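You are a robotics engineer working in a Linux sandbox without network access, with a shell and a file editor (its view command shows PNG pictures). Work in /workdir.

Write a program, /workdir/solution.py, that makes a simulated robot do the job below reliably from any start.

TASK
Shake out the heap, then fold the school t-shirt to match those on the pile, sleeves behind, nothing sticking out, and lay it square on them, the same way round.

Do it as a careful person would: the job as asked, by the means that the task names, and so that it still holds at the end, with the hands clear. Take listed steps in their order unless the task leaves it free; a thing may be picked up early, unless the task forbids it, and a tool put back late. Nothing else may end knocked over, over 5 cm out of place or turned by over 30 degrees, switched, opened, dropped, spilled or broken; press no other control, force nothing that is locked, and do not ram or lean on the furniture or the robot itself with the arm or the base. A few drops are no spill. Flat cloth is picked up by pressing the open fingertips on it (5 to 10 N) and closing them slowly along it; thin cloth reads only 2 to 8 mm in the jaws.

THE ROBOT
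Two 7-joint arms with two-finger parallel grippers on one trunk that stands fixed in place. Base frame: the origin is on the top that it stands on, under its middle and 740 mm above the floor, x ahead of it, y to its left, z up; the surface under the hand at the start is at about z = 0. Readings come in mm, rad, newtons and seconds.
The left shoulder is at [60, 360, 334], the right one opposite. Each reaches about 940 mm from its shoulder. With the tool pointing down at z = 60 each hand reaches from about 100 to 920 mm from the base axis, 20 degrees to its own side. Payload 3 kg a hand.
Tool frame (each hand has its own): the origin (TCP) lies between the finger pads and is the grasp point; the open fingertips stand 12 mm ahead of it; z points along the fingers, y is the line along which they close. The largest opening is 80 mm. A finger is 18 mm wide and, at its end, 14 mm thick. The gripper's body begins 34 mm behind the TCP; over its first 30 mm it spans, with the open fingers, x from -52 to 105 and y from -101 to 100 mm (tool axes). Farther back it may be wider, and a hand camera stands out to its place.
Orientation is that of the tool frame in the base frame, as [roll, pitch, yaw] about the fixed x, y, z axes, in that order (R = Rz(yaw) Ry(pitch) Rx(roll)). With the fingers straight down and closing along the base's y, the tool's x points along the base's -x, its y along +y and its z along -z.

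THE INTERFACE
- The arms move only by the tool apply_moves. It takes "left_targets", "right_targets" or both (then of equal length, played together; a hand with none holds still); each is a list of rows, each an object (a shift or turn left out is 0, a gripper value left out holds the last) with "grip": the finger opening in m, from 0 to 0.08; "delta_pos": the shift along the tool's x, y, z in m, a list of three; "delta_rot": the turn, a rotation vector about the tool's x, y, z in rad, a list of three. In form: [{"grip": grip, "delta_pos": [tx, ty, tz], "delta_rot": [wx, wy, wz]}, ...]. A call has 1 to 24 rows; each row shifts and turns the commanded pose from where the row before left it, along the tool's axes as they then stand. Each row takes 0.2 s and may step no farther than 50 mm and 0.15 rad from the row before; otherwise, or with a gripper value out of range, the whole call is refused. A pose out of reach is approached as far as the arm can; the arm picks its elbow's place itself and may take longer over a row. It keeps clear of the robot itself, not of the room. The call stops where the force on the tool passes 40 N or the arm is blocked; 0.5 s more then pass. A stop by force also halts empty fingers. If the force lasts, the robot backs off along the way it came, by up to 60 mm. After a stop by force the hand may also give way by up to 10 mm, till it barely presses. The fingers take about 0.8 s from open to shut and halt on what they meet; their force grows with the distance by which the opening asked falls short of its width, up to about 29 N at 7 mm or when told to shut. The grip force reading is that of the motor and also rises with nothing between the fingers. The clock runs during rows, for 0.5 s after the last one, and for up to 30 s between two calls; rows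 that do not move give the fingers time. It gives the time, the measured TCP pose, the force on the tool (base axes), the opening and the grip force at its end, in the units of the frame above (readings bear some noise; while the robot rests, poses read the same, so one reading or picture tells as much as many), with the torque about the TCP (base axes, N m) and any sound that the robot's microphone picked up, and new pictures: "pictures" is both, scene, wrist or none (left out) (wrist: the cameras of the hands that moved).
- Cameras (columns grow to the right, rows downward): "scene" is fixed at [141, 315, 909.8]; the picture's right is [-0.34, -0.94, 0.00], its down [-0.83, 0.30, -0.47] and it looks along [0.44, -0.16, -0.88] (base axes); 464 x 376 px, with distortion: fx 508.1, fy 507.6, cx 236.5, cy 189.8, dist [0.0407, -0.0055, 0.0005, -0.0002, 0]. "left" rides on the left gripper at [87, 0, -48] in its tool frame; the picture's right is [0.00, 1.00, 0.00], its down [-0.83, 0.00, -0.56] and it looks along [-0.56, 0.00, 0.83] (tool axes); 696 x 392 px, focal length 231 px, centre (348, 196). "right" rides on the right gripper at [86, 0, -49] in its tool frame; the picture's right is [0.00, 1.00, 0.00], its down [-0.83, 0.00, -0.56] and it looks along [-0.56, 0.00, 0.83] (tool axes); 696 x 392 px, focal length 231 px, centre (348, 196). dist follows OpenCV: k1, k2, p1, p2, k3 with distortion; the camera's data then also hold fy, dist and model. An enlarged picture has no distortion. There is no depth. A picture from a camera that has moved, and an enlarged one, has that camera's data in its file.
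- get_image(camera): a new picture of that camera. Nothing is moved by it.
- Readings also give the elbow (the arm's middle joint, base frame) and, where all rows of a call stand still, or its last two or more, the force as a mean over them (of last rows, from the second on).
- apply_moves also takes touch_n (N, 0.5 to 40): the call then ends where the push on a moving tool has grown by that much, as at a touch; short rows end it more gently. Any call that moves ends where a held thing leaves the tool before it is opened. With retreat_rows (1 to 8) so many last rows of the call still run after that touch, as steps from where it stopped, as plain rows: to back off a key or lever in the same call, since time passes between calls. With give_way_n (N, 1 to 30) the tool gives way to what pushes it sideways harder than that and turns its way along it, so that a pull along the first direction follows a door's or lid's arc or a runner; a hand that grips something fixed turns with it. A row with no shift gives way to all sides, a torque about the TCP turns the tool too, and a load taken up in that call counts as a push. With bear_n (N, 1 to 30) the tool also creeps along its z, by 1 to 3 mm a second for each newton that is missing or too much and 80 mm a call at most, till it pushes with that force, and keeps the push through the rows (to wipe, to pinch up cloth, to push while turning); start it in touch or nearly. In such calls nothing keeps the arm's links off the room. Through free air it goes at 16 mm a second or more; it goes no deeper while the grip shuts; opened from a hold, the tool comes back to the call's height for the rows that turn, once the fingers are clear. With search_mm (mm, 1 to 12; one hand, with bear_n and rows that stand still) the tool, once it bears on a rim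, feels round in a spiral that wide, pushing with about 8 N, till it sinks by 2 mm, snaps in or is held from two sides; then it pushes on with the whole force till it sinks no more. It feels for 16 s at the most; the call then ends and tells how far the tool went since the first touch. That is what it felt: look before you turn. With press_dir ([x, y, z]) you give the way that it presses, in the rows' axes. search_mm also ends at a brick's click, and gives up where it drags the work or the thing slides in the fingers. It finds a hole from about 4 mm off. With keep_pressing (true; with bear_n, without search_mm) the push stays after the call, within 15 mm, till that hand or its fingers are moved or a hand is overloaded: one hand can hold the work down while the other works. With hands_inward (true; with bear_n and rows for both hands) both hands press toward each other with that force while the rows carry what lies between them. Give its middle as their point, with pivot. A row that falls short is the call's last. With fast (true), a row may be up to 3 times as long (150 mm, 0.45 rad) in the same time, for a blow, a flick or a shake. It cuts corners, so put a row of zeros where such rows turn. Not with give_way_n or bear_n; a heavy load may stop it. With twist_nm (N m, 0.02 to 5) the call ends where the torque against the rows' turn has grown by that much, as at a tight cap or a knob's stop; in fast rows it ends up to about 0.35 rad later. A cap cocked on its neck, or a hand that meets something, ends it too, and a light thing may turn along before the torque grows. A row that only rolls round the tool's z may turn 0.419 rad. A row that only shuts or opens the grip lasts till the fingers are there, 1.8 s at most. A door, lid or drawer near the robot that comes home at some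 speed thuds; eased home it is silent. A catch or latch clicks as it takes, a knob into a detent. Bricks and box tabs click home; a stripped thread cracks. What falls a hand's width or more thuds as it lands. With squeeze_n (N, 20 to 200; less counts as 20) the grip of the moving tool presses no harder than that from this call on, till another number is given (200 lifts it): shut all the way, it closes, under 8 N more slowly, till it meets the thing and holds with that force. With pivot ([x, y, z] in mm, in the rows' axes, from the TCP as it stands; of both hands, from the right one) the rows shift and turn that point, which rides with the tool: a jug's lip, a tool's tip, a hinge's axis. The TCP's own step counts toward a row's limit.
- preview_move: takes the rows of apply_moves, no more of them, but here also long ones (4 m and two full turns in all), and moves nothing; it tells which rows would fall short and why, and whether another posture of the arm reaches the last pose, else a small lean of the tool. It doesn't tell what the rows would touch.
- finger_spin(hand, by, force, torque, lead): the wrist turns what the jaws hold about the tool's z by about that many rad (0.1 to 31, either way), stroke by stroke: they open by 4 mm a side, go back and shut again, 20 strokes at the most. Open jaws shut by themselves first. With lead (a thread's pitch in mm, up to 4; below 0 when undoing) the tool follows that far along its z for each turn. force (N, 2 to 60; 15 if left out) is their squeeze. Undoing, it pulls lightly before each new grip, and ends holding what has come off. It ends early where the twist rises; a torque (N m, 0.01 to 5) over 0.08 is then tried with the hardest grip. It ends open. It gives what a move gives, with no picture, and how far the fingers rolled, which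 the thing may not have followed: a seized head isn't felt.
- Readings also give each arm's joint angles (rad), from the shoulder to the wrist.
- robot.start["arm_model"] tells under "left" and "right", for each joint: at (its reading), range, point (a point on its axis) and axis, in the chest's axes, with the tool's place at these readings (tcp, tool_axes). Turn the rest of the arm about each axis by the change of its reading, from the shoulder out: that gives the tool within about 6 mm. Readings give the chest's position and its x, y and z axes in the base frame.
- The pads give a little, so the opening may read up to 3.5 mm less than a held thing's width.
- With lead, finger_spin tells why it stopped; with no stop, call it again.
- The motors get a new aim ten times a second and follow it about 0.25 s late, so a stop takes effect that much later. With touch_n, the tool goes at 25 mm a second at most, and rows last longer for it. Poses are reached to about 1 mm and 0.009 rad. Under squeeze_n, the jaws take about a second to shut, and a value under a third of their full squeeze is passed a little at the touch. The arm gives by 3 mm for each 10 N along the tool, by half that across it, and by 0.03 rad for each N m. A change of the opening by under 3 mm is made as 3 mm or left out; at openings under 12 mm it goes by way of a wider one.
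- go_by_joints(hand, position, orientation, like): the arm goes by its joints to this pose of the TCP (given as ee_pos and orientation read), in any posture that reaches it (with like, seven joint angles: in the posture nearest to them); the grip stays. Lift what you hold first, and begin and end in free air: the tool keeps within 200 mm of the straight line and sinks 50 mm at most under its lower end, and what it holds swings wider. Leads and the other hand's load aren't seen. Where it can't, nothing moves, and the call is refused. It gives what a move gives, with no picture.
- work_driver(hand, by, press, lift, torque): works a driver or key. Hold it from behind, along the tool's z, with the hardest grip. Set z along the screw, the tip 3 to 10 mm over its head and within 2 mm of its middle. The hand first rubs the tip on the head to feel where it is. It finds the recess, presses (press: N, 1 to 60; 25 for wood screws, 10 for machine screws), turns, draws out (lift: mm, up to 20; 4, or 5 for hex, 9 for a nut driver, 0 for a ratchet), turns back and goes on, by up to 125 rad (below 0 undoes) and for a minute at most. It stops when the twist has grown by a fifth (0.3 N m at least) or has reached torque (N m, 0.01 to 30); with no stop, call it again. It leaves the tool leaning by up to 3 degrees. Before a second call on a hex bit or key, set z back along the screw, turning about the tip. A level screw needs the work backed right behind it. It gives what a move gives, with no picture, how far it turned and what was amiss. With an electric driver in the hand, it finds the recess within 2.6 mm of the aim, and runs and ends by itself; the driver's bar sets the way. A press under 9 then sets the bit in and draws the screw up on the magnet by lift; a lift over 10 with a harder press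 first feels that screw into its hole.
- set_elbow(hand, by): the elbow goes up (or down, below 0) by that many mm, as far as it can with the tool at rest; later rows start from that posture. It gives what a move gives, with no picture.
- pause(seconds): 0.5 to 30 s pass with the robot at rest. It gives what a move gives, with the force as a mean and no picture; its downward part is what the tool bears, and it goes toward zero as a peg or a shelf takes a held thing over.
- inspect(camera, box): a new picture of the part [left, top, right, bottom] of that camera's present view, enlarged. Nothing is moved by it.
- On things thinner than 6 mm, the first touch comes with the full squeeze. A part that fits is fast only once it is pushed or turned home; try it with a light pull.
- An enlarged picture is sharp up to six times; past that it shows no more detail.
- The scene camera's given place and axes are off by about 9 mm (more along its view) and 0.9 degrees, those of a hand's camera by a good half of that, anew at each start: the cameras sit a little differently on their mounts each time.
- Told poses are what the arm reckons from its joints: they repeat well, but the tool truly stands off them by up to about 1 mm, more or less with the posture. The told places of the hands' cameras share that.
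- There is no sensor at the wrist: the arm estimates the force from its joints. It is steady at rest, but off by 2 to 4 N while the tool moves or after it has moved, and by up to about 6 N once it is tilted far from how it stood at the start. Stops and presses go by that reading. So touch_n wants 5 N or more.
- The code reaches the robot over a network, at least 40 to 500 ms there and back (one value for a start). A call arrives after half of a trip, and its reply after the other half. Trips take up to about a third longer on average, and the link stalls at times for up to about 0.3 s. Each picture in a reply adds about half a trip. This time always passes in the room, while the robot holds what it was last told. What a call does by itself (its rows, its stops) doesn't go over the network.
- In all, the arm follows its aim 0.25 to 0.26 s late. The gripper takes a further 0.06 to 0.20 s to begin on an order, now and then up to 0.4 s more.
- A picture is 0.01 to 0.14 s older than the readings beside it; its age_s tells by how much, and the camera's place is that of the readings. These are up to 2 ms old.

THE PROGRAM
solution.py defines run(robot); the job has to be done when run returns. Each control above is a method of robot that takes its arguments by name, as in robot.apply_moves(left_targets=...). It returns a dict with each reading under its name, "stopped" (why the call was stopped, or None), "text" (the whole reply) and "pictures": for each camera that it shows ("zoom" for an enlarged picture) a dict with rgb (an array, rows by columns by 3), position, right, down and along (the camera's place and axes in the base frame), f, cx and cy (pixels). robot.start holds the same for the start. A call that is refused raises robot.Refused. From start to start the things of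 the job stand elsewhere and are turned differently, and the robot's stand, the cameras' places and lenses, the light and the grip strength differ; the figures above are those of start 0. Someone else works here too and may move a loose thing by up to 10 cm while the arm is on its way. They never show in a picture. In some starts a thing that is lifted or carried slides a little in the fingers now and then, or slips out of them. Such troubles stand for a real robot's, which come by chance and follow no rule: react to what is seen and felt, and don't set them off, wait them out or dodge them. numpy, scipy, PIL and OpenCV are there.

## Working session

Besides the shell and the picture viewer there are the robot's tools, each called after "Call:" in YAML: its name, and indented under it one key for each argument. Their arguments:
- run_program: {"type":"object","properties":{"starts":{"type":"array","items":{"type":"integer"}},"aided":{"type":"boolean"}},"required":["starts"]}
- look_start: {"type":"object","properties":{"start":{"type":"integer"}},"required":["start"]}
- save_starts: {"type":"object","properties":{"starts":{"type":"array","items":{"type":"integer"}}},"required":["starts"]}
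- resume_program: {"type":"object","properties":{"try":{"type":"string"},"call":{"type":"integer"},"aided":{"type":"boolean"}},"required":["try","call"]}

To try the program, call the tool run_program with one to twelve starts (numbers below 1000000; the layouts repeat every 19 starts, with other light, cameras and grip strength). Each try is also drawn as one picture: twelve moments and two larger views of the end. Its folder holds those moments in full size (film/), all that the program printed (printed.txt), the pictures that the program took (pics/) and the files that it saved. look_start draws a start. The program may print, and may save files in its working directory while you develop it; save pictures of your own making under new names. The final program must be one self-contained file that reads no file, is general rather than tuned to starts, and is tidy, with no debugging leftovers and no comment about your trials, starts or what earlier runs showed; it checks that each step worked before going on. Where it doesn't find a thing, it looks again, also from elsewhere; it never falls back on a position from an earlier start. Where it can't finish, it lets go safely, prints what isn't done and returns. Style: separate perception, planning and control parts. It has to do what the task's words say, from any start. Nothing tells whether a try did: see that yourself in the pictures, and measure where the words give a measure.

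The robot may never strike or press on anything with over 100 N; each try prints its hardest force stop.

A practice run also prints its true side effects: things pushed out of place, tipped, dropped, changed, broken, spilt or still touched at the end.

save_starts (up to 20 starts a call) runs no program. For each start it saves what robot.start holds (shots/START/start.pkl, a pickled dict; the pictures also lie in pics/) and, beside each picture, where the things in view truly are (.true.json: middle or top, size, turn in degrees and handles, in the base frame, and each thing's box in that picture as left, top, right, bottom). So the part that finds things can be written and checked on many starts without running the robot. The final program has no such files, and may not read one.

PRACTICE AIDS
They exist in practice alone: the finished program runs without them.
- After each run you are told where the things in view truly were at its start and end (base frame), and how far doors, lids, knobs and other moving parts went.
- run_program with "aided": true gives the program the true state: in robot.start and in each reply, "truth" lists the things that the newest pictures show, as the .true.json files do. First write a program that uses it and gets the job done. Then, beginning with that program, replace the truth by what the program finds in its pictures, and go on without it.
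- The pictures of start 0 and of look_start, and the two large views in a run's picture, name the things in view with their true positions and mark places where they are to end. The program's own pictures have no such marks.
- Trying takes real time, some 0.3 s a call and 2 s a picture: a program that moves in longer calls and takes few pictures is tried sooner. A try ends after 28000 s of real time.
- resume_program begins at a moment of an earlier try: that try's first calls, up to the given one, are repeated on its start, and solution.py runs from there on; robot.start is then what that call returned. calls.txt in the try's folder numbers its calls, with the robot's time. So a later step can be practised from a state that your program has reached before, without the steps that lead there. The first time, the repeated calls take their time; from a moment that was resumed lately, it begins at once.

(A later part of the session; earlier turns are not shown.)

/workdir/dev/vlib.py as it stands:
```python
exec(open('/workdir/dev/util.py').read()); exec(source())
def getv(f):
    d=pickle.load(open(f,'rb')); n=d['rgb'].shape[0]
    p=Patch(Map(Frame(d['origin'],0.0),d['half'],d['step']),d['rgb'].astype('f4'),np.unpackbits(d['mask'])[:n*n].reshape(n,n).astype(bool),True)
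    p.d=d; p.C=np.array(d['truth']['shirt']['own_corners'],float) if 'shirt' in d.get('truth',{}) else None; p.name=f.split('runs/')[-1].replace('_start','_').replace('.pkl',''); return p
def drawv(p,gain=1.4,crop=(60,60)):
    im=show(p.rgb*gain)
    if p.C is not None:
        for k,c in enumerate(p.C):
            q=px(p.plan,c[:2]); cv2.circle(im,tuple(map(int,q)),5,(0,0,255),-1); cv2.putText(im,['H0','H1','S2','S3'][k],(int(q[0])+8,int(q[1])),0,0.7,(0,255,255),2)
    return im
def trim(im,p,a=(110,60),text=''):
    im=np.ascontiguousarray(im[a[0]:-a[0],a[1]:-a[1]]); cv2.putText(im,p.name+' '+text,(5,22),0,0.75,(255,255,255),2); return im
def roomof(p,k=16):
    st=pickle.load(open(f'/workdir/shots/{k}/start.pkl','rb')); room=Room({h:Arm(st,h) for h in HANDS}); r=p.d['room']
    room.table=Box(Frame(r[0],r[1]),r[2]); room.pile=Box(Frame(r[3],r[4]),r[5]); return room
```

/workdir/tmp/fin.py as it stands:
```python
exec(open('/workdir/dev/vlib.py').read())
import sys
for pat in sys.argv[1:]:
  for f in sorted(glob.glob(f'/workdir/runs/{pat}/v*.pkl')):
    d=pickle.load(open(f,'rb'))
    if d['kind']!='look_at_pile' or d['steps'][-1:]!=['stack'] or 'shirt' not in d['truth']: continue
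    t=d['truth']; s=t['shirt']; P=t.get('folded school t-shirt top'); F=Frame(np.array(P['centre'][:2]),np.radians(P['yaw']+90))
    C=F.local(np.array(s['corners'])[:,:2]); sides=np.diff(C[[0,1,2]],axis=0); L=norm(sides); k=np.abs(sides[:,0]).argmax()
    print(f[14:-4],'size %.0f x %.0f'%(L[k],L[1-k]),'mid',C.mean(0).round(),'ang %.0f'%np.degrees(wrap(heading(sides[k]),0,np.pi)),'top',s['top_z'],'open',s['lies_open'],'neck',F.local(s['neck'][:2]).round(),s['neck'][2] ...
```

```bash
cd /workdir; cat src/g_control.py src/h_job.py
```

```text
# ------------------------------------------------------------------- control

SINK = 0.8


class Hands:
    """Moves the two hands and checks what comes of it."""

    def __init__(self, robot, room):
        self.robot, self.room, self.reading = robot, room, robot.start
        self.shut = set()
        self.mounts = dict.fromkeys(HANDS, np.zeros(6))

    def send(self, control, **arguments):
        try:
            self.reading = getattr(self.robot, control)(**arguments)
        except self.robot.Refused as refusal:
            raise Trouble(f"refused: {refusal}") from refusal
        return self.reading

    def placed(self, hand):
        turn = Rotation.from_euler("xyz", self.reading[hand + "_orientation"]).as_matrix()
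        return np.array(self.reading[hand + "_ee_pos"], float), turn

    def pose(self, hand):
        return self.room.arms[hand].pose_of(*self.placed(hand))

    def poses(self):
        return {hand: self.pose(hand) for hand in HANDS}

    def width(self, hand):
        return self.reading[hand + "_grip_width"]

    def rows(self, paths, step, turn_step=0.13):
        """Rows that take the hands through their key poses together."""
        keys = {}
        for hand, path in paths.items():
            here = self.pose(hand)
            here[3] = wrap(here[3], path[0][3])
            keys[hand] = np.array([here, *path])
        gaps = np.max([np.maximum(norm(np.diff(k[:, :3], axis=0)) / step, np.abs(np.diff(k[:, 3:], axis=0)).max(-1) / turn_step)
                       for k in keys.values()], 0)
        elapsed = np.r_[0, np.cumsum(np.maximum(gaps, 1e-6))]
        ticks = np.linspace(0, elapsed[-1], int(np.ceil(elapsed[-1])) + 1)[1:]
        moves = {}
        for hand, k in keys.items():
            arm = self.room.arms[hand]
            dense = arm.eased(np.stack([np.interp(ticks, elapsed, column) for column in k.T], -1))
            position, turn = self.placed(hand)
            turns = np.concatenate([[turn], arm.rotation(dense)])
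            moves[hand] = (turns, np.diff([position, *dense[:, :3]], axis=0),
                           Rotation.from_matrix(turns[:-1].transpose(0, 2, 1) @ turns[1:]).as_rotvec())
        parts = np.ceil(np.max([norm(move[2]) for move in moves.values()], 0) / 0.145 + 1e-9).astype(int)
        return {hand: [{"delta_pos": list(shift @ start @ Rotation.from_rotvec(spin * k / n).as_matrix() / n / 1000),
                        "delta_rot": list(spin / n)}
                       for start, shift, spin, n in zip(*move, parts) for k in range(n)]
                for hand, move in moves.items()}

    def follow(self, paths, step=45.0, opening=None):
        """Go through the key poses, and check that the hands arrive."""
        rows = self.rows(paths, step)
        for hand, width in (opening or {}).items():
            rows[hand][0]["grip"] = width / 1000
        for first in range(0, len(next(iter(rows.values()))), 24):
            reply = self.send("apply_moves", **{hand + "_targets": r[first:first + 24] for hand, r in rows.items()})
            if reply["stopped"] or "out of reach" in reply["text"]:
                break
        if any(norm(self.placed(hand)[0] - path[-1][:3]) > 12 for hand, path in paths.items()):
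            raise Trouble(reply["stopped"] or "a hand fell short of its way")

    def could_follow(self, paths, step):
        """Whether the robot itself finds the way in reach."""
        rows = self.rows(paths, step)
        try:
            return "fall short" not in self.robot.preview_move(**{hand + "_targets": r[:24] for hand, r in rows.items()})["text"]
        except self.robot.Refused:
            return False

    def first_in_reach(self, ways, step):
        """The first of these ways that the robot can follow up to where it lets go, or None."""
        return first_plan(way for way in ways if self.could_follow(part(way, 0, -2), step))

    def raise_elbow(self, hand):
        with contextlib.suppress(Trouble):
            self.send("set_elbow", hand=hand, by=300)

    def wandered(self):
        """The hands whose elbows have left the arm's upright plane."""
        offs = {hand: np.abs(self.reading[hand + "_joint angles"] - arm.joints(self.pose(hand))) for hand, arm in self.room.arms.items()}
        return [hand for hand, off in offs.items() if off[2] > 0.9 or off[4] > 1.2]

    def straighten(self):
        """Bring such arms back into their plane; their hands must be empty."""
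        for hand in self.wandered():
            arm = self.room.arms[hand]
            with contextlib.suppress(Trouble):
                if self.pose(hand)[2] < CRUISE:
                    self.follow({hand: [at_height(self.pose(hand), CRUISE + 10)]})
                here = arm.eased(self.pose(hand))
                self.send("go_by_joints", hand=hand, position=list(here[:3]), like=list(arm.joints(here)),
                          orientation=list(Rotation.from_matrix(arm.rotation(here)).as_euler("xyz")))

    def travel(self, goal, opening=None):
        """Take the empty hands to their poses; a hand without one is parked."""
        goal = {hand: goal.get(hand, self.room.parked(hand)) for hand in HANDS}
        for attempt in range(3):
            self.straighten()
            try:
                return self.follow(self.room.route(self.poses(), goal, wary=attempt > 0), opening=opening)
            except Trouble:
                if attempt == 2:
                    raise
                if attempt == 1:
                    self.separate()

    def separate(self):
        """Swing each empty hand a little to its own side, out of the other's way."""
        for hand, arm in self.room.arms.items():
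            here = self.pose(hand)
            aside = 0.3 * np.sign(arm.shoulder[1])
            key = pose(arm.at(arm.azimuth(here) + aside, min(arm.radius(here), 480), 0), max(here[2], CRUISE), here[3] + aside)
            with contextlib.suppress(Trouble):
                self.follow({hand: [at_height(here, key[2]), key]})

    def scoop(self, action):
        """Press the open fingertips on the cloth and draw the outer one in to the inner one, along the table."""
        self.follow({hand: [shifted(keys[1], up=up) for up in (25, 6)] for hand, keys in action.items()})
        steps, rows = int(max(map(opening_for, action.values())) / 12 + 1), {}
        for hand, keys in action.items():
            turn, opening = self.placed(hand)[1], opening_for(keys) / 1000
            level = turn[:, 1] * np.sign(turn[:, 1] @ (keys[2] - keys[1])[:3]) * [1, 1, -SINK]
            closing = [{"grip": opening * share, "delta_pos": list(level @ turn * opening / 2 / steps)} for share in np.linspace(1, 0, steps + 1)[1:]]
            rows[hand + "_targets"] = [{"grip": opening}] * 5 + closing + [{"grip": 0.0, "delta_pos": [1e-5, 0, 0]}] * 2
        self.shut |= set(action)
        self.send("apply_moves", bear_n=6.5, **rows)

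    def approach(self, action, one_by_one):
        """Bring the open hands over the cloth, their arms upright."""
        goal, opening = {hand: keys[0] for hand, keys in action.items()}, {hand: opening_for(keys) for hand, keys in action.items()}
        if one_by_one:
            self.travel({"left": at_height(goal["left"], CRUISE + 10)})
        self.travel(goal, opening)
        if set(self.wandered()) & set(action):
            self.travel(goal, opening)

    def pinch(self, action, one_by_one=False):
        """Take hold of the cloth; a hand that gets too little of it tries once more, a little farther in."""
        self.approach(action, one_by_one)
        self.scoop(action)
        again = {hand: keys + 0.4 * (keys[2] - keys[1]) * [1, 1, 0, 0, 0, 0] for hand, keys in action.items() if not self.holds(hand, 2.05)}
        if again:
            self.follow({hand: [shifted(self.pose(hand), up=8)] for hand in again})
            self.let_go(again, max(map(opening_for, again.values())))
            self.scoop(again)
        self.check_hold(action, 1.5)

    def holds(self, hand, least=0.8):
        return least < self.width(hand) < 25

    def check_hold(self, hands, least=0.8):
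        if not all(self.holds(hand, least) for hand in hands):
            raise Trouble("no cloth between the fingers")

    def carry(self, paths, step=45.0):
        self.follow(paths, step)
        self.check_hold(paths)

    def shake(self, hands, stroke, times=2):
        """Flick the held shirt to and fro along a vector."""
        rows = {}
        for hand in hands:
            local = np.asarray(stroke) @ self.placed(hand)[1] / 1000
            rows[hand + "_targets"] = [{"delta_pos": list(local * way)} for way in (1, -1) * times + (0, 0)]
        self.send("apply_moves", fast=True, **rows)
        self.check_hold(hands)

    def stretch(self, most):
        """Draw the hands apart till the cloth is taut between them; gives their distance."""
        span = self.placed("left")[0] - self.placed("right")[0]
        count = int(np.clip(np.ceil((most - norm(span)) / 40), 1, 24))
        step = span / norm(span) * max(most - norm(span), 2) / 2000 / count
        self.send("apply_moves", touch_n=5, **{
            hand + "_targets": [{"delta_pos": list(side * step @ self.placed(hand)[1])}] * count
            for hand, side in zip(HANDS, (1, -1))})
        self.check_hold(HANDS)
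        return norm(self.placed("left")[0] - self.placed("right")[0])

    def open(self, hands, opening):
        self.send("apply_moves", **{hand + "_targets": [{"grip": opening / 1000}] for hand in hands})
        self.shut -= set(hands)

    def let_go(self, hands, opening=36.0):
        """Open the fingers and lift them clear."""
        self.open(hands, opening)
        poses = {hand: self.pose(hand) for hand in hands}
        low = {hand: [shifted(here, up=25), risen(here)] for hand, here in poses.items() if here[2] < CRUISE - 45}
        if low:
            self.follow(low, 30)

    def set_down(self):
        """After a mishap, lower whatever is still held and let go of it."""
        holding = [hand for hand in self.shut if self.holds(hand)]
        if holding:
            with contextlib.suppress(Trouble):
                self.follow(plan_set_down(self.room, self.poses(), holding))
        self.let_go(HANDS, 50)

    def picture(self, hand):
        return corrected(self.robot.get_image(camera=hand)["pictures"][hand], self.mounts[hand])

    def close_up(self, hand, picture, points, z, margin=25.0):
        """An enlarged picture of the part of a view that holds these points."""
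        corners = np.concatenate([points + margin * unit(k * np.pi / 2) for k in range(4)])
        column, row, _ = project(picture, corners, z)
        rows, columns = picture["rgb"].shape[:2]
        box = np.clip([column.min(), row.min(), column.max(), row.max()], 0, [columns, rows] * 2)
        return corrected(self.robot.inspect(camera=hand, box=[int(v) for v in box])["pictures"]["zoom"], self.mounts[hand])


# ------------------------------------------------------------------- the job

TIME_ALLOWED = 520.0    # seconds after which nothing is begun anew
SOFT_EDGE = 10.0        # a folded shirt is this much larger than it looks from above


class Job:
    """Looks before every step, and takes the step that the shirt's state calls for."""

    def __init__(self, robot):
        self.room = Room({hand: Arm(robot.start, hand) for hand in HANDS})
        self.hands = Hands(robot, self.room)
        self.where = None       # the middle of the shirt, as last seen or laid
        self.place = None       # where the hem is to lie for folding
        self.size = None        # length and width of the shirts on the pile
        self.folding = None     # the shirt, while it is being folded
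        self.on_pile = False    # whether the shirt may lie on the pile
        self.steps, self.mishaps = [], 0
        self.dice = np.random.default_rng(0)

    def time_left(self):
        return self.hands.reading["time"] < TIME_ALLOWED

    def lays(self):
        """How often the shirt has been laid out flat since it was last shaken."""
        return sum(step in ("hem", "shoulders") for step in itertools.takewhile("shake".__ne__, self.steps[::-1]))

    def survey(self):
        """Find the table, the pile and the heap."""
        room, pictures = self.room, []
        for azimuth in (-0.35, 0.45):
            self.hands.travel({hand: arm.at(azimuth * np.sign(arm.shoulder[1]), 360, 540, 0.5)
                               for hand, arm in room.arms.items()}, dict.fromkeys(HANDS, 80))
            pictures += [self.hands.picture(hand) for hand in HANDS]
        table = find_table(pictures)
        if table is None:
            raise Trouble("the table is not to be seen")
        plan = Map(Frame(np.zeros(2), 0.0), 1000, 3)
        views = [find_patches(picture, plan, 40, lambda points: table.distance(points) < 350) for picture in pictures]
        piles = [box for box in map(find_pile, views) if box]
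        if not piles:
            raise Trouble("the pile is not to be seen")
        room.pile = min(piles, key=lambda box: box.size.prod())
        heaps = [p for view in views for p in view if p.whole and room.pile.distance(p.centre) > 60 and p.area > 15000]
        if not heaps:
            raise Trouble("the heap is not to be seen")
        heap = min(heaps, key=lambda patch: max(table.distance(patch.centre), 0) + patch.area / 1000)
        self.where = heap.centre
        square = unit(table.frame.angle + np.arange(4) * np.pi / 2)
        known = table.frame.local(np.concatenate([table.corners(), heap.centre + 100 * square, *(foot + 75 * square for foot in room.feet())]))
        room.table = Box.between(table.frame, known.min(0), known.max(0))

    def view(self, point, height):
        """Look down on a point; gives the hand that looks, and its picture."""
        hand, key = plan_look(self.room, point, height, self.eyes())
        self.hands.travel({hand: key}, dict.fromkeys(HANDS, 80))
        return hand, self.hands.picture(hand)

    def eyes(self):
        """The hands, first the one on the pile's side, whose camera does the measuring."""
        return sorted(HANDS, key=lambda hand: self.room.arms[hand].radius(self.room.pile.frame.origin))

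    def calibrate(self):
        """Find out how the measuring camera sits, by looking at the print on the pile from several sides."""
        hand, point, sightings = self.eyes()[0], self.room.pile.frame.origin, []
        for key in plan_sightings(self.room, hand, point):
            with contextlib.suppress(Trouble):
                self.hands.travel({hand: key})
                picture = self.hands.picture(hand)
                for patch in find_patches(picture, Map(Frame(point, 0.0), 200), PILE_TOP)[:1]:
                    disc = patch.marks()[0]
                    if len(disc) > 1200:
                        sightings.append((picture, disc.mean(0)))
        if len(sightings) > 2:
            self.hands.mounts[hand] = fit_mount(sightings)

    def look_at_pile(self, z):
        """A close top view of the pile and of whatever touches it."""
        point = self.room.pile.frame.origin
        for attempt in range(3):
            hand, picture = self.view(point, 440 + 50 * attempt)
            patches = find_patches(picture, Map(Frame(point, 0.0), 450, 2), z)
            if patches:
                patch = min(patches, key=lambda patch: norm(patch.centre - point))
                close = self.hands.close_up(hand, picture, patch.ring, z, 80)
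                patches = find_patches(close, Map(Frame(patch.centre, 0.0), 300), z)
            if patches:
                return min(patches, key=lambda patch: norm(patch.centre - point))
        raise Trouble("the pile is not to be seen")

    def measure_pile(self):
        """Find out exactly where the pile is now."""
        pile = find_packet(self.look_at_pile(PILE_TOP - 5))
        if pile is None:
            raise Trouble("the pile is covered")
        moved = norm(pile.box.frame.origin - self.room.pile.frame.origin) > 25
        self.room.pile, self.size = pile.box, pile.box.size + SOFT_EDGE
        if moved or self.place is None:
            self.place = folding_place(self.room, self.size)

    def look(self, z=6.0):
        """A close top view of the shirt."""
        room = self.room

        def allowed(points):
            return ~hidden_by(room.pile, picture, points, z) & (room.table.distance(points) < 120)

        for attempt in range(5):
            hand, picture = self.view(self.where, 440 + 30 * attempt)
            pile = find_pile(find_patches(picture, Map(room.pile.frame, 330, 2), PILE_TOP - 5))
            if pile and attempt == 0 and hand == self.eyes()[0] and norm(pile.frame.origin - room.pile.frame.origin) > 35:
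                self.measure_pile()
                continue
            patches = find_patches(picture, Map(Frame(self.where, 0.0), 900, 3), z, allowed)
            if not patches:
                self.where = SWEET_SPOT + 150 * unit(attempt * 2.1)
                continue
            off, self.where = norm(patches[0].centre - self.where), patches[0].centre
            if off < 110 and patches[0].whole or attempt > 2:
                close = self.hands.close_up(hand, picture, patches[0].ring, z)
                patches = find_patches(close, Map(Frame(self.where, 0.0), 380), z, allowed)
                if patches:
                    return patches[0]
        raise Trouble("the shirt is not to be seen")

    @contextlib.contextmanager
    def guarded(self):
        """If a step goes wrong, say so and let go, ready to look again."""
        try:
            yield
        except Trouble as trouble:
            print("Looking again:", trouble)
            self.mishaps += 1
            self.hands.set_down()

    # Opening the shirt out

    def ends_to_take(self, patch):
        """Grips at the outermost points of the cloth; the more shakes have failed, the more by chance."""
        points = np.r_[patch.ring[find_tips(patch)], patch.ring[::40]]
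        merit = norm(points - patch.centre) + self.dice.uniform(0, min(40 * self.steps.count("shake"), 150), len(points))
        return [(edge_grip(point, inward(patch, point)), -1) for point in points[np.argsort(-merit)][:12]]

    def shake_out(self, choices):
        """Lift the shirt by one point, shake it out and trail it down on the table.

        Each choice is a grip and the side on which it is to end; the first in reach is taken.
        """
        plan = first_plan(plan_trail(self.room, grip, toward) for grip, toward in choices)
        if plan is None:
            raise Trouble("the shirt lies out of reach")
        (hand, keys), = plan[1].items()
        self.steps.append("shake")
        self.hands.pinch(plan[1])
        self.hands.carry({hand: keys[3:5]})
        self.hands.shake([hand], [0, 0, -110], 3)
        self.hands.carry({hand: keys[5:6]})
        self.hands.carry({hand: keys[6:7]})
        self.where = (keys[5, :2] + keys[6, :2]) / 2
        self.hands.let_go([hand])

    def put_down(self, ways, step=45.0):
        """Carry the cloth to where it is to lie, let go and stroke its edge down."""
        self.hands.carry(part(ways, 0, -2), step)
        self.hands.open(HANDS, 30)
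        try:
            self.hands.follow(part(ways, -2), 25)
        except Trouble:
            self.hands.let_go(HANDS)

    def lay(self, ways, frame):
        self.hands.carry(part(ways, -6, -5))
        self.where = frame.world([-180, 0])
        self.put_down(part(ways, -5))

    def spread(self, action, frame, drop):
        """Hang the shirt from two points, pull it taut and lay it out."""
        self.hands.pinch(action)
        self.hands.carry(part(action, 3, 7))
        width = self.hands.stretch(570) - 28
        self.lay(plan_lay(self.room, self.hands.poses(), frame, width, drop), frame)

    def lay_flat(self, action, frame):
        """Hang the shirt from its hem or its shoulders and lay it out."""
        self.hands.pinch(action)
        self.hands.carry(part(action, 3, 7))
        self.lay(action, frame)

    def open_out(self, patch, shirt):
        """Take the best step that brings the shirt nearer to lying flat and face down."""
        room, neck = self.room, find_neck(patch)
        face = chest_face(patch, neck) if neck else shirt.face() if shirt else 0

        def by_points(points, orders, angle, drop):
            pairs = ([edge_grip(point, inward(patch, point), depth) for point in points] for depth in (26, 52))
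            return first_plan(plan_spread(room, [pair[::order] for order in orders], angle, drop) for pair in pairs)

        sleeves, ends = find_sleeves(patch), farthest_pair(patch)
        if shirt:
            sleeves = shirt.hem.world([shirt.sleeve(side) for side in SIDES])
        choices = [("shoulders", neck, lambda: plan_by_shoulders(room, neck, face, self.place, patch), self.lay_flat),
                   ("hem", shirt, lambda: plan_by_hem(room, shirt, face, self.place), self.lay_flat),
                   ("sleeves", sleeves is not None, lambda: by_points(sleeves, (face,) if shirt and face else SIDES, np.pi, DROP_SLEEVES), self.spread),
                   ("ends", not shirt and norm(ends[0] - ends[1]) > 435 and self.steps[-1:] != ["ends"],
                    lambda: by_points(ends, SIDES, 0.0, DROP_ENDS), self.spread)]
        hem_first = face > 0 or self.steps[-1:] == ["shoulders"] and shirt and not shirt.shows_sides()
        for name, suits, planner, step in sorted(choices, key=lambda choice: not (hem_first and choice[0] == "hem")):
            if suits and self.steps and self.steps[-2:] != [name] * 2 and self.lays() < 7 and (plan := planner()):
                self.steps.append(name)
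                return step(*plan[1:])
        crosswise = [(edge_grip(point, inward(patch, point)), -side * face) for point, side in zip(sleeves, SIDES)] if shirt and face else []
        return self.shake_out(crosswise + self.ends_to_take(patch))

    # Folding

    def turn_over(self, plan):
        """Take the cloth and carry it over a fold."""
        if plan is None:
            self.folding = None
            raise Trouble("no room for the fold")
        self.hands.pinch(plan[1])
        ways = [self.room.leaned_apart(part(plan[1], 3), lean) for lean in (0.0, 0.13, 0.26)]
        self.put_down(self.hands.first_in_reach(ways, 45) or ways[0])

    def fold_line(self, shirt, side):
        """How far from the shirt's axis a side is to be folded; the second fold makes up for the first."""
        half, other = self.size[1] / 2 - 3, shirt.edge(-side)
        if other.max() < half + 40:
            half += np.clip((half - np.median(other)) / 2, -8, 8)
        return half

    def can_fold(self, shirt):
        return (all(plan_side_fold(self.room, shirt, side, self.fold_line(shirt, side)) for side in SIDES)
                and plan_half_fold(self.room, shirt, self.size))

    def fold(self, patch):
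        """Make the next fold: a side onto the back or, after both, the collar end onto the hem."""
        half, seen = self.size[1] / 2, Shirt(patch, self.folding.hem, self.folding.width)
        packet, stuck = find_packet(patch), self.steps[-7:] == ["fold"] * 7
        if packet and not stuck:
            self.steps.append("fold")
            return self.stack(packet, self.folding.length)
        open_sides = [side for side in SIDES if np.median(seen.edge(side)) > half + 35]
        fit = seen.length > FLAT_LENGTH and not stuck
        shirt = realign(patch, seen, open_sides) if fit else seen
        if not fit or any(np.abs(shirt.edge(side) - half).max() > 30 for side in SIDES if side not in open_sides):
            self.folding = None
            return self.open_out(patch, find_shirt(patch))
        self.folding = shirt
        self.steps.append("fold")
        if not open_sides:
            self.where = shirt.hem.world([-130, 0])
            return self.turn_over(plan_half_fold(self.room, shirt, self.size))
        side = max(open_sides, key=lambda side: shirt.edge(side).max())
        return self.turn_over(plan_side_fold(self.room, shirt, side, self.fold_line(shirt, side)))

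    # Laying it on the pile

    def stack(self, packet, length):
        """Hang the packet from its open end and lay it on the pile."""
        self.measure_pile()
        plan = first_plan(plan_lift(replace(self.room, table=self.room.table.grown(more)), packet.box, packet.upper_length(), length)
                          for more in (0, 10))
        if plan is None:
            self.folding = None
            raise Trouble("no way to lift the shirt onto the pile")
        _, action, drop = plan
        self.hands.pinch(action, one_by_one=True)
        self.hands.carry(part(action, 3), 32)
        ways = plan_lay_on_pile(self.room, self.hands.poses(), packet.box.size[0], drop)
        way = self.hands.first_in_reach(ways, 36)
        for hand in self.eyes():
            if way is None:
                self.hands.raise_elbow(hand)
                way = self.hands.first_in_reach(ways, 36)
        if way is None:
            self.hands.carry({hand: [*keys[5:2:-1], shifted(keys[2], up=10)] for hand, keys in action.items()}, 30)
            raise Trouble("the arms can't reach down onto the pile")
        self.on_pile = True
        self.hands.carry(part(way, 0, 1), 20)
        self.hands.send("pause", seconds=1.0)
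        ways = [part(way, 1) for way in [way] + ways]
        self.steps.append("stack")
        self.put_down(self.hands.first_in_reach(ways, 24) or ways[0], 24)

    def faults(self):
        """What is amiss with the shirt on the pile."""
        if self.steps[-1] != "stack":
            return ["the shirt is not folded"]
        top = find_packet(self.look_at_pile(PILE_TOP + 12))
        return top.faults_on(self.room.pile) if top else ["the shirt is not folded"]

    def take_off(self):
        """Lift a shirt that has come to lie badly off the pile, to begin anew."""
        pile = self.room.pile.frame
        self.folding = None
        spots = np.roll([(55, 60), (55, -60), (0, 0), (-55, 40), (-55, -40)], -self.mishaps, 0)
        self.shake_out([(Grip(pile.world(spot), pile.angle + np.pi, leeway=1.5, height=PILE_TOP + TOUCH + 12), -1) for spot in spots])
        self.on_pile = False
        self.measure_pile()

    def step(self):
        """Look at the shirt on the table and take one step."""
        patch = self.look(10 if self.folding else 6)
        shirt = None if self.folding else find_shirt(patch)
        if self.steps[-1:] == ["shoulders"] and shirt and shirt.face() < 0 and shirt.is_flat(min(5 * self.lays(), 20)) and self.can_fold(shirt):
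            self.folding = shirt
            self.steps.append("flat")
        if self.folding:
            self.fold(patch)
        else:
            self.open_out(patch, shirt)

    def work(self):
        self.survey()
        self.calibrate()
        self.measure_pile()
        while self.mishaps < 15 and (self.time_left() or self.folding):
            with self.guarded():
                if not self.on_pile:
                    self.step()
                    continue
                faults = self.faults()
                if not (faults and self.time_left()):
                    return faults
                print("Beginning anew:", ", ".join(faults))
                self.take_off()
        return ["the shirt is not folded and on the pile"]


def run(robot):
    job = Job(robot)
    try:
        faults = job.work()
    except Trouble as trouble:
        faults = [str(trouble)]
    with contextlib.suppress(Trouble):
        job.hands.set_down()
        job.hands.travel({})
    print("Not done: " + ", ".join(faults) if faults else "Done: the shirt lies folded on the pile.")
```

```bash
cd /workdir; cat src/b_see.py src/c_read.py
```

```text
# ---------------------------------------------------------------- perception

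RING_STEP = 2.0     # spacing of the points of an outline
PILE_TOP = 50.0


@dataclass
class Map:
    """A square top view of a level plane; rows run ahead, columns to the left."""
    frame: Frame
    half: float
    step: float = 1.0

    def points(self):
        ticks = np.arange(-self.half, self.half + self.step / 2, self.step)
        return self.frame.world(np.stack(np.meshgrid(ticks, ticks, indexing="ij"), -1))

    def world(self, cells):
        return self.frame.world(np.asarray(cells) * self.step - self.half)

    def cells(self, points):
        return (self.frame.local(points) + self.half) / self.step

    def read(self, image, points):
        cells = np.moveaxis(self.cells(points), -1, 0)
        return ndimage.map_coordinates(image.astype(np.float32), cells, order=1, mode="nearest")

    def draw(self, picture, z=0.0):
        """The picture laid out on the plane at height z, and where it covers it."""
        column, row, seen = project(picture, self.points(), z)
        rgb = cv2.remap(np.ascontiguousarray(picture["rgb"]), column.astype(np.float32),
                        row.astype(np.float32), cv2.INTER_CUBIC, borderMode=cv2.BORDER_REPLICATE)
        return rgb.astype(np.float32), seen


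def project(picture, points, z):
    """Column and row of table points at height z, and whether they are in view."""
    rays = np.concatenate([points, np.full_like(points[..., :1], z)], -1) - picture["position"]
    depth = np.maximum(rays @ picture["along"], 1.0)
    column = picture["cx"] + picture["f"] * (rays @ picture["right"]) / depth
    row = picture["cy"] + picture["f"] * (rays @ picture["down"]) / depth
    rows, columns = picture["rgb"].shape[:2]
    return column, row, (column > 1) & (column < columns - 2) & (row > 1) & (row < rows - 2)


def corrected(picture, mount):
    """The picture with its camera turned and shifted as it truly sits: a rotation vector and a shift, in its own axes."""
    axes = np.array([picture[name] for name in ("right", "down", "along")], float)
    right, down, along = Rotation.from_rotvec(mount[:3]).as_matrix().T @ axes
    return {**picture, "position": picture["position"] + mount[3:] @ axes, "right": right, "down": down, "along": along}


def fit_mount(sightings):
    """How a camera truly sits, from (picture, point) sightings of one mark on top of the pile."""
    pixels = [project(picture, point, PILE_TOP)[:2] for picture, point in sightings]

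    def misfit(values):
        errors = [np.subtract(project(corrected(picture, values[:6]), values[6:8], values[8])[:2], pixel)
                  for (picture, _), pixel in zip(sightings, pixels)]
        return np.r_[np.ravel(errors) / 0.6, values[:3] / 0.01, values[3:6] / 5, (values[8] - PILE_TOP) / 2]

    guess = np.r_[np.zeros(6), sightings[0][1], PILE_TOP]
    return optimize.least_squares(misfit, guess, x_scale=[0.01] * 3 + [5] * 6, loss="soft_l1", f_scale=2).x[:6]


def log_colour(rgb, blur):
    return np.log(cv2.GaussianBlur(rgb, (0, 0), blur) + 6)


def is_blue(rgb, blur=1.0):
    colour = log_colour(rgb, blur)
    return colour[..., 2] - colour[..., 0] > 0.28


def room_angle(pictures, centre):
    """The heading, up to quarter turns, that most straight lines around a point share."""
    plan = Map(Frame(centre, 0.0), 700, 4)
    weight = np.zeros(180)
    for picture in pictures:
        rgb, seen = plan.draw(picture)
        grey = log_colour(rgb, 1.5).mean(-1)
        slope = np.stack(np.gradient(grey), -1)[ndimage.binary_erosion(seen, iterations=5)]
        bins = np.round(heading(slope) / (np.pi / 2) * 180).astype(int) % 180
        weight += np.bincount(bins, np.minimum(norm(slope), 0.04), 180)
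    return wrap(ndimage.gaussian_filter1d(weight, 2, mode="wrap").argmax() * np.pi / 360, 0, np.pi / 2)


def table_region(picture, plan):
    """The smooth, warm-coloured stretch that surrounds the robot's foot, and what is in view."""
    colour = log_colour(picture["rgb"].astype(np.float32), 1.3)
    warmth = colour[..., 0] - colour[..., 2]
    grey = np.percentile(warmth[warmth > -0.2], 20)
    slope = np.hypot(*np.gradient(colour[..., 0]))
    smooth = ndimage.binary_opening((slope < 0.035) & (warmth > grey + 0.25), np.ones((5, 5)))
    column, row, seen = project(picture, plan.points(), 0.0)
    labels = ndimage.map_coordinates(ndimage.label(smooth)[0], [row, column], order=0) * seen
    near = labels[(norm(plan.points()) < 400) & (labels > 0)]
    return labels == (np.bincount(near).argmax() if len(near) else -1), seen


def find_table(pictures):
    """The table top, as far as the pictures agree on it, or None."""
    plan = Map(Frame(np.zeros(2), 0.0), 1200, 5)
    votes, views = np.sum([table_region(picture, plan) for picture in pictures], 0)
    points = plan.points()[votes >= np.clip(views, 1, 2)]
    if len(points) * plan.step ** 2 < 1e5:
        return None
    frame = Frame(np.zeros(2), room_angle(pictures, points.mean(0)))
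    low, high = np.percentile(frame.local(points), [0.1, 99.9], 0)
    return Box.between(frame, low, high).grown(10)


@dataclass
class Patch:
    """One connected piece of blue cloth in a top view."""
    plan: Map
    rgb: np.ndarray
    mask: np.ndarray
    whole: bool

    def __post_init__(self):
        self.area = self.mask.sum() * self.plan.step ** 2
        self.centre = self.plan.world(np.argwhere(self.mask).mean(0))
        contours = cv2.findContours(self.mask.astype(np.uint8), cv2.RETR_EXTERNAL, cv2.CHAIN_APPROX_NONE)[0]
        ring = self.plan.world(max(contours, key=len)[:, 0, ::-1])
        ring = ndimage.gaussian_filter1d(ring, 1.5, axis=0, mode="wrap")
        if cv2.contourArea(ring.astype(np.float32), True) < 0:
            ring = ring[::-1]
        along = np.r_[0, np.cumsum(norm(np.diff(ring, axis=0)))]
        ticks = np.arange(0, along[-1], RING_STEP)
        self.ring = np.stack([np.interp(ticks, along, c) for c in ring.T], -1)

    def depths(self):
        return (ndimage.distance_transform_edt(self.mask) - ndimage.distance_transform_edt(~self.mask)) * self.plan.step

    def depth(self, points):
        """How far points lie inside the outline."""
        return self.plan.read(self.depths, points)

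    def nearest(self, point):
        return self.ring[norm(self.ring - point).argmin()]

    def box(self):
        """The smallest rectangle around it, heading along its longer sides."""
        centre, size, degrees = cv2.minAreaRect(self.ring.astype(np.float32))
        angle = np.radians(degrees) + (np.pi / 2 if size[0] < size[1] else 0)
        return Box(Frame(np.array(centre), angle), np.array(sorted(size, reverse=True)))

    def marks(self):
        """The points of the chest print that show: those of the disc, and those of the lettering."""
        colour = log_colour(self.rgb, 0.8 / self.plan.step)
        inner = ndimage.binary_erosion(self.mask, iterations=max(1, int(4 / self.plan.step)))
        pale = inner & (colour[..., 0] > np.median(colour[..., 0][self.mask]) + 0.6)
        warmth = colour[..., 0] - colour[..., 2]
        disc = ndimage.binary_opening(pale & (warmth > 0.35), iterations=max(1, int(2 / self.plan.step)))
        rim = ndimage.binary_dilation(disc, iterations=max(2, int(7 / self.plan.step)))
        return [self.plan.world(np.argwhere(m)) for m in (disc, pale & ~rim & (warmth > -0.3))]


def hidden_by(box, picture, points, z):
    """Which points at height z the pile hides from a camera."""
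    eye = np.asarray(picture["position"])
    shares = [(eye[2] - height) / (eye[2] - z) for height in (z, PILE_TOP / 2, PILE_TOP + 4)]
    return np.min([box.distance(eye[:2] + (points - eye[:2]) * share) for share in shares], 0) < 15


def find_patches(picture, plan, z, allowed=None):
    """The pieces of blue cloth in a picture, taken to lie at height z, largest first."""
    rgb, seen = plan.draw(picture, z)
    blue = is_blue(rgb, 1.0 / plan.step) & seen
    if allowed is not None:
        blue &= allowed(plan.points())
    labels, count = ndimage.label(ndimage.binary_opening(ndimage.binary_fill_holes(blue), iterations=2))
    unseen = ~ndimage.binary_erosion(seen, iterations=3)
    masks = [labels == k for k in range(1, count + 1)]
    patches = [Patch(plan, rgb, m, not (m & unseen).any()) for m in masks if m.sum() * plan.step ** 2 > 6000]
    return sorted(patches, key=lambda patch: -patch.area)


def printed_box(patch):
    """The rectangle of a folded shirt that lies front up, heading toward its collar, or None."""
    box = patch.box()
    disc, letters = patch.marks()
    cell = patch.plan.step ** 2
    if len(disc) * cell < 500 or len(letters) * cell < 100 or patch.area < 0.8 * box.size.prod():
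        return None
    quarters = round(wrap(heading(disc.mean(0) - np.median(letters, 0)) - box.frame.angle) / (np.pi / 2))
    size = box.size[::-1] if quarters % 2 else box.size
    return Box(Frame(box.frame.origin, wrap(box.frame.angle + quarters * np.pi / 2)), size)


def find_pile(patches):
    """The pile among the patches: a folded shirt with a pale board showing around it."""
    for patch in patches:
        box = printed_box(patch)
        if box is None or not patch.whole or not 150 < box.size.min() < box.size.max() < 310:
            continue
        colour = log_colour(patch.rgb, 0.5)
        warmth = colour[..., 0] - colour[..., 2]
        away = box.distance(patch.plan.points())
        board, beyond = warmth[(away > 2) & (away < 14)], warmth[(away > 45) & (away < 70)]
        if np.percentile(board, 35) < np.median(beyond) - 0.15:
            return box
    return None


def find_tips(patch):
    """Where the outline comes to a point, as indices of the ring."""
    ring, span = patch.ring, int(30 / RING_STEP)
    turn = wrap(heading(np.roll(ring, -span, 0) - ring) - heading(ring - np.roll(ring, span, 0)))
    peaks = signal.find_peaks(np.tile(turn, 3), height=0.6, distance=span * 0.8)[0] - len(ring)
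    return peaks[(peaks >= 0) & (peaks < len(ring))]


def inward(patch, point):
    """The heading from a point of the outline into the cloth."""
    cells = np.argwhere(patch.mask)
    near = cells[norm(cells - patch.plan.cells(point)) * patch.plan.step < 45]
    return heading(patch.plan.world(near.mean(0)) - point)


def farthest_pair(patch):
    ring = patch.ring[::2]
    spans = norm(ring[:, None] - ring)
    return ring[list(np.unravel_index(spans.argmax(), spans.shape))]


def find_sleeves(patch):
    """The sleeve tips of a shirt that lies in a triangle, or None.

    Of the triangle's sides, only the one along the shoulders bulges outward.
    """
    ring = patch.ring
    tips = find_tips(patch)
    if len(tips) < 3 or not 55000 < patch.area < 108000:
        return None
    corners = max(itertools.combinations(tips, 3), key=lambda three: cv2.contourArea(ring[list(three)].astype(np.float32)))
    sides = []
    for first, last in zip(corners, np.roll(corners, -1)):
        stretch = np.roll(ring, -first, 0)[:(last - first) % len(ring)]
        bulge = -Frame(ring[first], heading(ring[last] - ring[first])).local(stretch)[:, 1].mean()
        sides.append((bulge, norm(ring[last] - ring[first]), ring[[first, last]]))
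    bulge, length, ends = max(sides, key=lambda side: side[0])
    return ends if bulge > 25 and length > 370 and min(side[1] for side in sides) > 215 else None


HALF_NECK = np.array([(12, 0), (11, 20), (6, 35), (2, 45), (1, 54), (7, 62), (12, 70), (17, 80), (26, 100), (35, 120), (44, 140)], float)
NECKLINE = np.r_[HALF_NECK[:0:-1] * [1, -1], HALF_NECK]


def find_neck(patch):
    """A frame between the tips of the collar that points down the body, if collar and shoulders lie out; else None."""
    def misfit(values):
        sloped = NECKLINE + 0.1 * np.tanh(values[3]) * np.maximum(np.abs(NECKLINE[:, 1:]) - 54, 0) * [1, 0]
        return np.r_[patch.depth(Frame(values[:2], values[2]).world(sloped)), values[3]]

    if patch.area < 75000:
        return None
    before, after = (np.roll(patch.ring, int(way * 58 / RING_STEP), 0)[::4] for way in (1, -1))
    guesses = np.c_[(before + after) / 2, heading(after - before) + np.pi / 2, np.zeros(len(before))]
    guesses = sorted(guesses, key=lambda guess: np.abs(misfit(guess)[2:-3]).mean())[:8]
    fit = min((optimize.least_squares(misfit, guess, loss="soft_l1", f_scale=2, x_scale=[1, 1, 0.01, 0.1], max_nfev=20)
               for guess in guesses), key=lambda fit: fit.cost)
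    fine = np.abs(fit.fun[4:-5]).mean() < 3.7 and fit.fun[2:-3].min() > -8.5 and np.abs(fit.fun).max() < 26
    return Frame(fit.x[:2], wrap(fit.x[2])) if fine else None


def chest_face(patch, neck):
    """+1 if the print shows on the chest below this neck, else -1."""
    marks = neck.local(np.concatenate(patch.marks()))
    return 1 if (np.abs(marks - [140, 0]).max(-1) < 85).sum() * patch.plan.step ** 2 > 80 else -1


FLAT_WIDTH, FULL_LENGTH = 314.0, 428.0
HALF_SHIRT = np.array([(0, 0), (0, 157), (-255, 157), (-262, 205), (-310, 230), (-385, 160), (-428, 62), (-418, 0)], float)
FLAT_SHIRT = np.concatenate([np.linspace(a, b, 50) * [1, side] for side in (1, -1) for a, b in zip(HALF_SHIRT, HALF_SHIRT[1:])])


@dataclass
class Shirt:
    """A shirt seen from its hem: the frame lies in the middle of the hem and points away from the collar.

    Without a patch it is a shirt as it would lie flat there, to plan ahead with.
    """
    patch: Patch
    hem: Frame
    width: float

    def __post_init__(self):
        self.outline = self.hem.local(self.patch.ring) if self.patch else FLAT_SHIRT
        self.length = -self.outline[:, 0].min()

    def reach(self, side, back):
        """How far the cloth reaches to one side (+1 is left), at these distances from the hem."""
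        near = np.abs(self.outline[:, 0] + np.asarray(back, float)[..., None]) < 4
        return np.where(near, side * self.outline[:, 1], 0).max(-1)

    def corner(self, side):
        """The point of the outline that is nearest to a corner of the hem."""
        return self.outline[norm(self.outline - [0, side * self.width / 2]).argmin()]

    def sleeve(self, side):
        """The outer tip of a sleeve."""
        upper = self.outline[self.outline[:, 0] < -0.62 * self.length]
        return upper[(upper @ [-0.45, side]).argmax()] if len(upper) else self.corner(side)

    def edge(self, side):
        """How far the cloth reaches to one side, from near the hem to near the shoulder."""
        return self.reach(side, np.linspace(35, self.length - 70, 10))

    def end(self, across):
        """Where the cloth ends toward the collar, so far to the left of the axis."""
        return self.outline[np.abs(self.outline[:, 1] - across) < 4, 0].min(initial=0.0)

    def lopsidedness(self):
        """How far the outline lies from its mirror image, on average."""
        return np.abs(self.patch.depth(self.hem.world(self.outline * [1, -1]))).mean()

    def neck(self):
        """How far to the left of the frame's axis the collar lies, midway between its tips."""
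        tip = self.outline[self.outline[:, 0].argmin()]
        others = self.outline[np.abs(np.abs(self.outline[:, 1] - tip[1]) - 116) < 20]
        return (tip[1] + others[others[:, 0].argmin(), 1]) / 2 if len(others) else 0.0

    def face(self):
        """+1 if the front is up, -1 if it is down, 0 if the view doesn't tell."""
        disc, letters = (len(points) * self.patch.plan.step ** 2 for points in self.patch.marks())
        if letters > 250:
            return 1
        return -1 if disc > 400 or self.length > FLAT_LENGTH else 0

    def shows_shoulders(self):
        return self.length > FLAT_LENGTH and all(self.end(self.neck() + 130 * side) < 70 - self.length for side in SIDES)

    def shows_sides(self, leniency=0.0):
        """Whether neither side seam nor sleeve is tucked under."""
        return self.width > 298 - leniency and all(side * self.sleeve(side)[1] > 168 - leniency for side in SIDES)

    def is_flat(self, leniency):
        """Whether it lies straight and at its full size, with both corners of the hem out."""
        short = [416 - self.length, abs(self.neck()) - 16] + [norm(self.corner(side) - [0, side * self.width / 2]) - 25 for side in SIDES]
        return self.shows_shoulders() and self.shows_sides(leniency) and max(short) < leniency


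FLAT_LENGTH = 375.0


def fit_hem(patch, frame, width):
    """Fit the hem and the side seams next to it, from a first guess; gives the misfit and the shirt."""
    shape = np.array([(0, y) for y in np.linspace(-0.38, 0.38, 9)]
                     + [(-back, y) for back in np.linspace(40, 190, 6) for y in (-0.5, 0.5)])

    def misfit(values):
        return patch.depth(Frame(values[:2], values[2]).world(shape * [1, values[3]]))

    fit = optimize.least_squares(misfit, [*frame.origin, frame.angle, width], loss="soft_l1", f_scale=3,
                                 x_scale=[1, 1, 0.005, 1], max_nfev=30)
    return np.abs(fit.fun).mean(), Shirt(patch, Frame(fit.x[:2], wrap(fit.x[2])), fit.x[3])


def find_shirt(patch):
    """The shirt, if its hem lies out at full width, else None. In doubt the hem is the edge far from the robot."""
    fits = []
    for right, left in itertools.permutations(patch.ring[find_tips(patch)], 2):
        frame = Frame((right + left) / 2, heading(left - right) - np.pi / 2)
        if 250 < norm(left - right) < 360 and frame.local(patch.centre)[0] < -110:
            fits.append(fit_hem(patch, frame, norm(left - right)))
    fits = [(misfit, shirt) for misfit, shirt in fits if misfit < 5 and 275 < shirt.width < 345]
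    fits = [(misfit + abs(shirt.width - FLAT_WIDTH) / 10 + shirt.lopsidedness() / 3 - np.cos(shirt.hem.angle) / 2, shirt) for misfit, shirt in fits]
    return min(fits, key=lambda fit: fit[0])[1] if fits else None


def realign(patch, shirt, open_sides):
    """The shirt after a fold that may have shifted it.

    While a side is open, the axis runs from the hem's middle to the collar's; then between the two folded edges.
    """
    hem = shirt.hem
    for _ in range(2):
        view = Shirt(patch, hem, shirt.width)
        backs = np.linspace(35, 220 if open_sides else view.length - 60, 12)
        axis = np.mean([side * (view.reach(side, backs) - shirt.width / 2) for side in open_sides or SIDES], 0)
        slope, middle = stats.siegelslopes(axis, -backs)
        end = view.outline[(view.outline[:, 0] > -60) & (np.abs(view.outline[:, 1] - middle) < 60), 0]
        hem = Frame(hem.world([np.median(end) if len(end) else 0.0, middle]), hem.angle + np.arctan(slope))
    view = Shirt(patch, hem, shirt.width)
    return Shirt(patch, Frame(hem.origin, hem.angle - view.neck() / view.length), shirt.width) if open_sides else view


COLLAR_TO_DISC = 122.0      # from the tips of the collar to the middle of the print's disc


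@dataclass
class Packet:
    """A folded shirt that lies front up."""
    patch: Patch
    box: Box        # its body, heading toward the collar
    excess: float   # how far anything sticks out of that
    disc: np.ndarray

    def upper_length(self):
        """From the fold to the tips of the collar."""
        return self.box.size[0] / 2 + self.disc[0] + COLLAR_TO_DISC

    def faults(self, size):
        """What keeps it from matching folded shirts of this size."""
        checks = {"length": abs(self.box.size[0] - size[0]) < 19, "width": abs(self.box.size[1] - size[1]) < 20,
                  "something sticks out": self.excess < 13, "print off centre": abs(self.disc[1]) < 18,
                  "not square": self.patch.area > 0.88 * self.box.size.prod()}
        return [fault for fault, fine in checks.items() if not fine]

    def faults_on(self, pile):
        """What keeps it from lying square on the pile, whose outline merges with its own."""
        disc = pile.frame.local(self.box.frame.world(self.disc))
        checks = {"over the pile's edge": pile.distance(self.patch.ring).max() < 25, "something sticks out": self.excess < 14,
                  "off the pile's middle": abs(disc[0] + COLLAR_TO_DISC - pile.size[0] / 2) < 22 and abs(disc[1]) < 18,
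                  "turned": abs(wrap(self.box.frame.angle - pile.frame.angle)) < 0.12}
        return [fault for fault, fine in checks.items() if not fine]


def find_packet(patch):
    box = printed_box(patch)
    if box is None or box.size.max() > 300:
        return None
    frame = box.frame
    for _ in range(2):
        ring = frame.local(patch.ring)
        beside = [ring[(np.abs(ring[:, 0]) < 0.36 * box.size[0]) & (side * ring[:, 1] > 0)] for side in (1, -1)]
        slope = np.mean([np.polyfit(*edge.T, 1)[0] for edge in beside])
        frame = Frame(frame.origin, frame.angle + np.arctan(slope))
    ring = frame.local(patch.ring)
    high, low = ([sign * np.percentile(sign * ring[(np.abs(ring[:, 1 - k]) < 0.38 * box.size[1 - k]) & (sign * ring[:, k] > 0), k], 75)
                  for k in (0, 1)] for sign in (1, -1))
    body = Box.between(frame, low, high)
    return Packet(patch, body, body.distance(patch.ring).max(), body.frame.local(patch.marks()[0].mean(0)))
```

```bash
cd /workdir; cat exp/e45.py; cat tmp/last.py; cat tmp/sm.sh; ls runs | grep ^056; python tmp/fin.py '056*'
```

```text
class Stop(Exception): pass
def limited(hard):
    old=Job.step
    def f(self):
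        if self.hands.reading['time']>hard: raise Stop()
        return old(self)
    Job.step=f
def main(spy):
    global TIME_ALLOWED, SLEEVE_SWEEP
    TIME_ALLOWED=240; limited(350)
    v=variant(); SLEEVE_SWEEP=(0.0,30.0)[v%2]; R=v%3
    log('VAR SLEEVE',SLEEVE_SWEEP,'RELEASE',R)
    old=Job.put_down
    def put(self,ways,step=45.0):
        if not self.on_pile:
            if self.folding: log('   SWEEP',{h:round(norm(k[-2][:2]-k[-3][:2])) for h,k in ways.items()})
            return old(self,ways,step)
        H=self.hands; F=self.room.pile.frame
        def note(tag):
            spy.get_image(camera='right'); local_truth(spy,F,tag)
        note('HANGING'); H.carry(part(ways,0,-2),step); note('LAID')
        end={h:k[-3] for h,k in ways.items()}
        if R==1:
            rows=H.rows({h:[shifted(k,30*F.axes[0])] for h,k in end.items()},8)
            for r in rows.values():
                for i,x in enumerate(r): x['grip']=0.012+0.056*(i+1)/len(r)
            H.send('apply_moves',**{h+'_targets':r for h,r in rows.items()}); H.shut-=set(HANDS); end=H.poses()
        else: H.open(HANDS,30)
        note('OPENED')
        if R==2: end={h:shifted(k,45*F.axes[0],35) for h,k in end.items()}
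        H.follow({h:[k,risen(k)] for h,k in end.items()},25)
    Job.put_down=put
    _run(spy)
exec(open('/workdir/dev/vlib.py').read())
ims=[]
for pat in sys.argv[3:]:
  for f in sorted(glob.glob(f'/workdir/runs/{pat}.pkl')):
    p=getv(f); im=show(p.rgb*1.2); n=im.shape[0]//2; r=p.d['room']; B=Box(Frame(r[3],r[4]),np.array([229,189.]))
    cv2.polylines(im,[px(p.plan,B.corners())],True,(0,0,255),1)
    im=np.ascontiguousarray(im[n-165:n+165,n-150:n+150]); cv2.putText(im,p.name,(4,16),0,0.55,(0,0,0),2); ims.append(im)
sheet(ims,int(sys.argv[1]),float(sys.argv[2]))
R=$1; for d in runs/${R}_start*; do echo "== ${d##*start} $(grep VAR\  $d/log.txt) | $(grep "^LOOK" $d/log.txt | sed "s/.*t=\([0-9]*\) after \['*\([a-z]*\).*/\2/" | tr '\n' ' ')"; grep -E "${2:-PACKET|HANGING|LAID|OPENED|ONPILE|PRINT|SWEEP}" $d/log.txt | awk '!/PACKET/ || !/-1[234]\.[0-9] +[012]\.[0-9]\] fill 0.9[5-7] (\[\]|False)/' | cut -c1-170; done
056_start103
056_start104
056_start105
056_start107
056_start89
056_start90
056_start91
056_start92
056_start94
056_start95
056_start97
056_start98
056_start104/v09 size 214 x 166 mid [11. -2.] ang 6 top 88.0 open 0.29 neck [122.  -3.] 39.0 own [[81.0, 54.0], [62.0, -46.0], [44.0, 6.0], [2.0, 63.0]] pile err [-4. -0.] -0.1
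056_start105/v09 size 164 x 214 mid [-15.  -7.] ang -1 top 96.0 open 0.26 neck [ 73. -51.] 51.0 own [[67.0, 79.0], [60.0, -50.0], [39.0, -24.0], [-6.0, -25.0]] pile err [-3.  3.] -0.4
056_start107/v10 size 205 x 154 mid [2. 5.] ang -9 top 102.0 open 0.28 neck [103.  -2.] 51.0 own [[55.0, 29.0], [13.0, 57.0], [23.0, -13.0], [-18.0, -8.0]] pile err [-1.  2.] -0.1
056_start89/v10 size 199 x 151 mid [ 3. -2.] ang -2 top 92.0 open 0.27 neck [ 94. -14.] 52.0 own [[75.0, 20.0], [55.0, -40.0], [14.0, -110.0], [4.0, 64.0]] pile err [1. 0.] 0.3
056_start90/v10 size 184 x 173 mid [-15.  -1.] ang -4 top 97.0 open 0.26 neck [ 87. -12.] 51.0 own [[64.0, 26.0], [47.0, -20.0], [20.0, 2.0], [-18.0, -4.0]] pile err [-0.  4.] 0.1
056_start94/v09 size 187 x 175 mid [-13.  -0.] ang 0 top 96.0 open 0.24 neck [ 73. -10.] 51.0 own [[65.0, 37.0], [60.0, -32.0], [29.0, 19.0], [-6.0, 37.0]] pile err [-3. -0.] -0.2
056_start97/v12 size 99 x 301 mid [-27.  29.] ang -0 top 94.0 open 0.34 neck [69. 39.] 51.0 own [[24.0, 167.0], [62.0, 37.0], [33.0, -90.0], [-19.0, 72.0]] pile err [-2.  1.] 0.2
```

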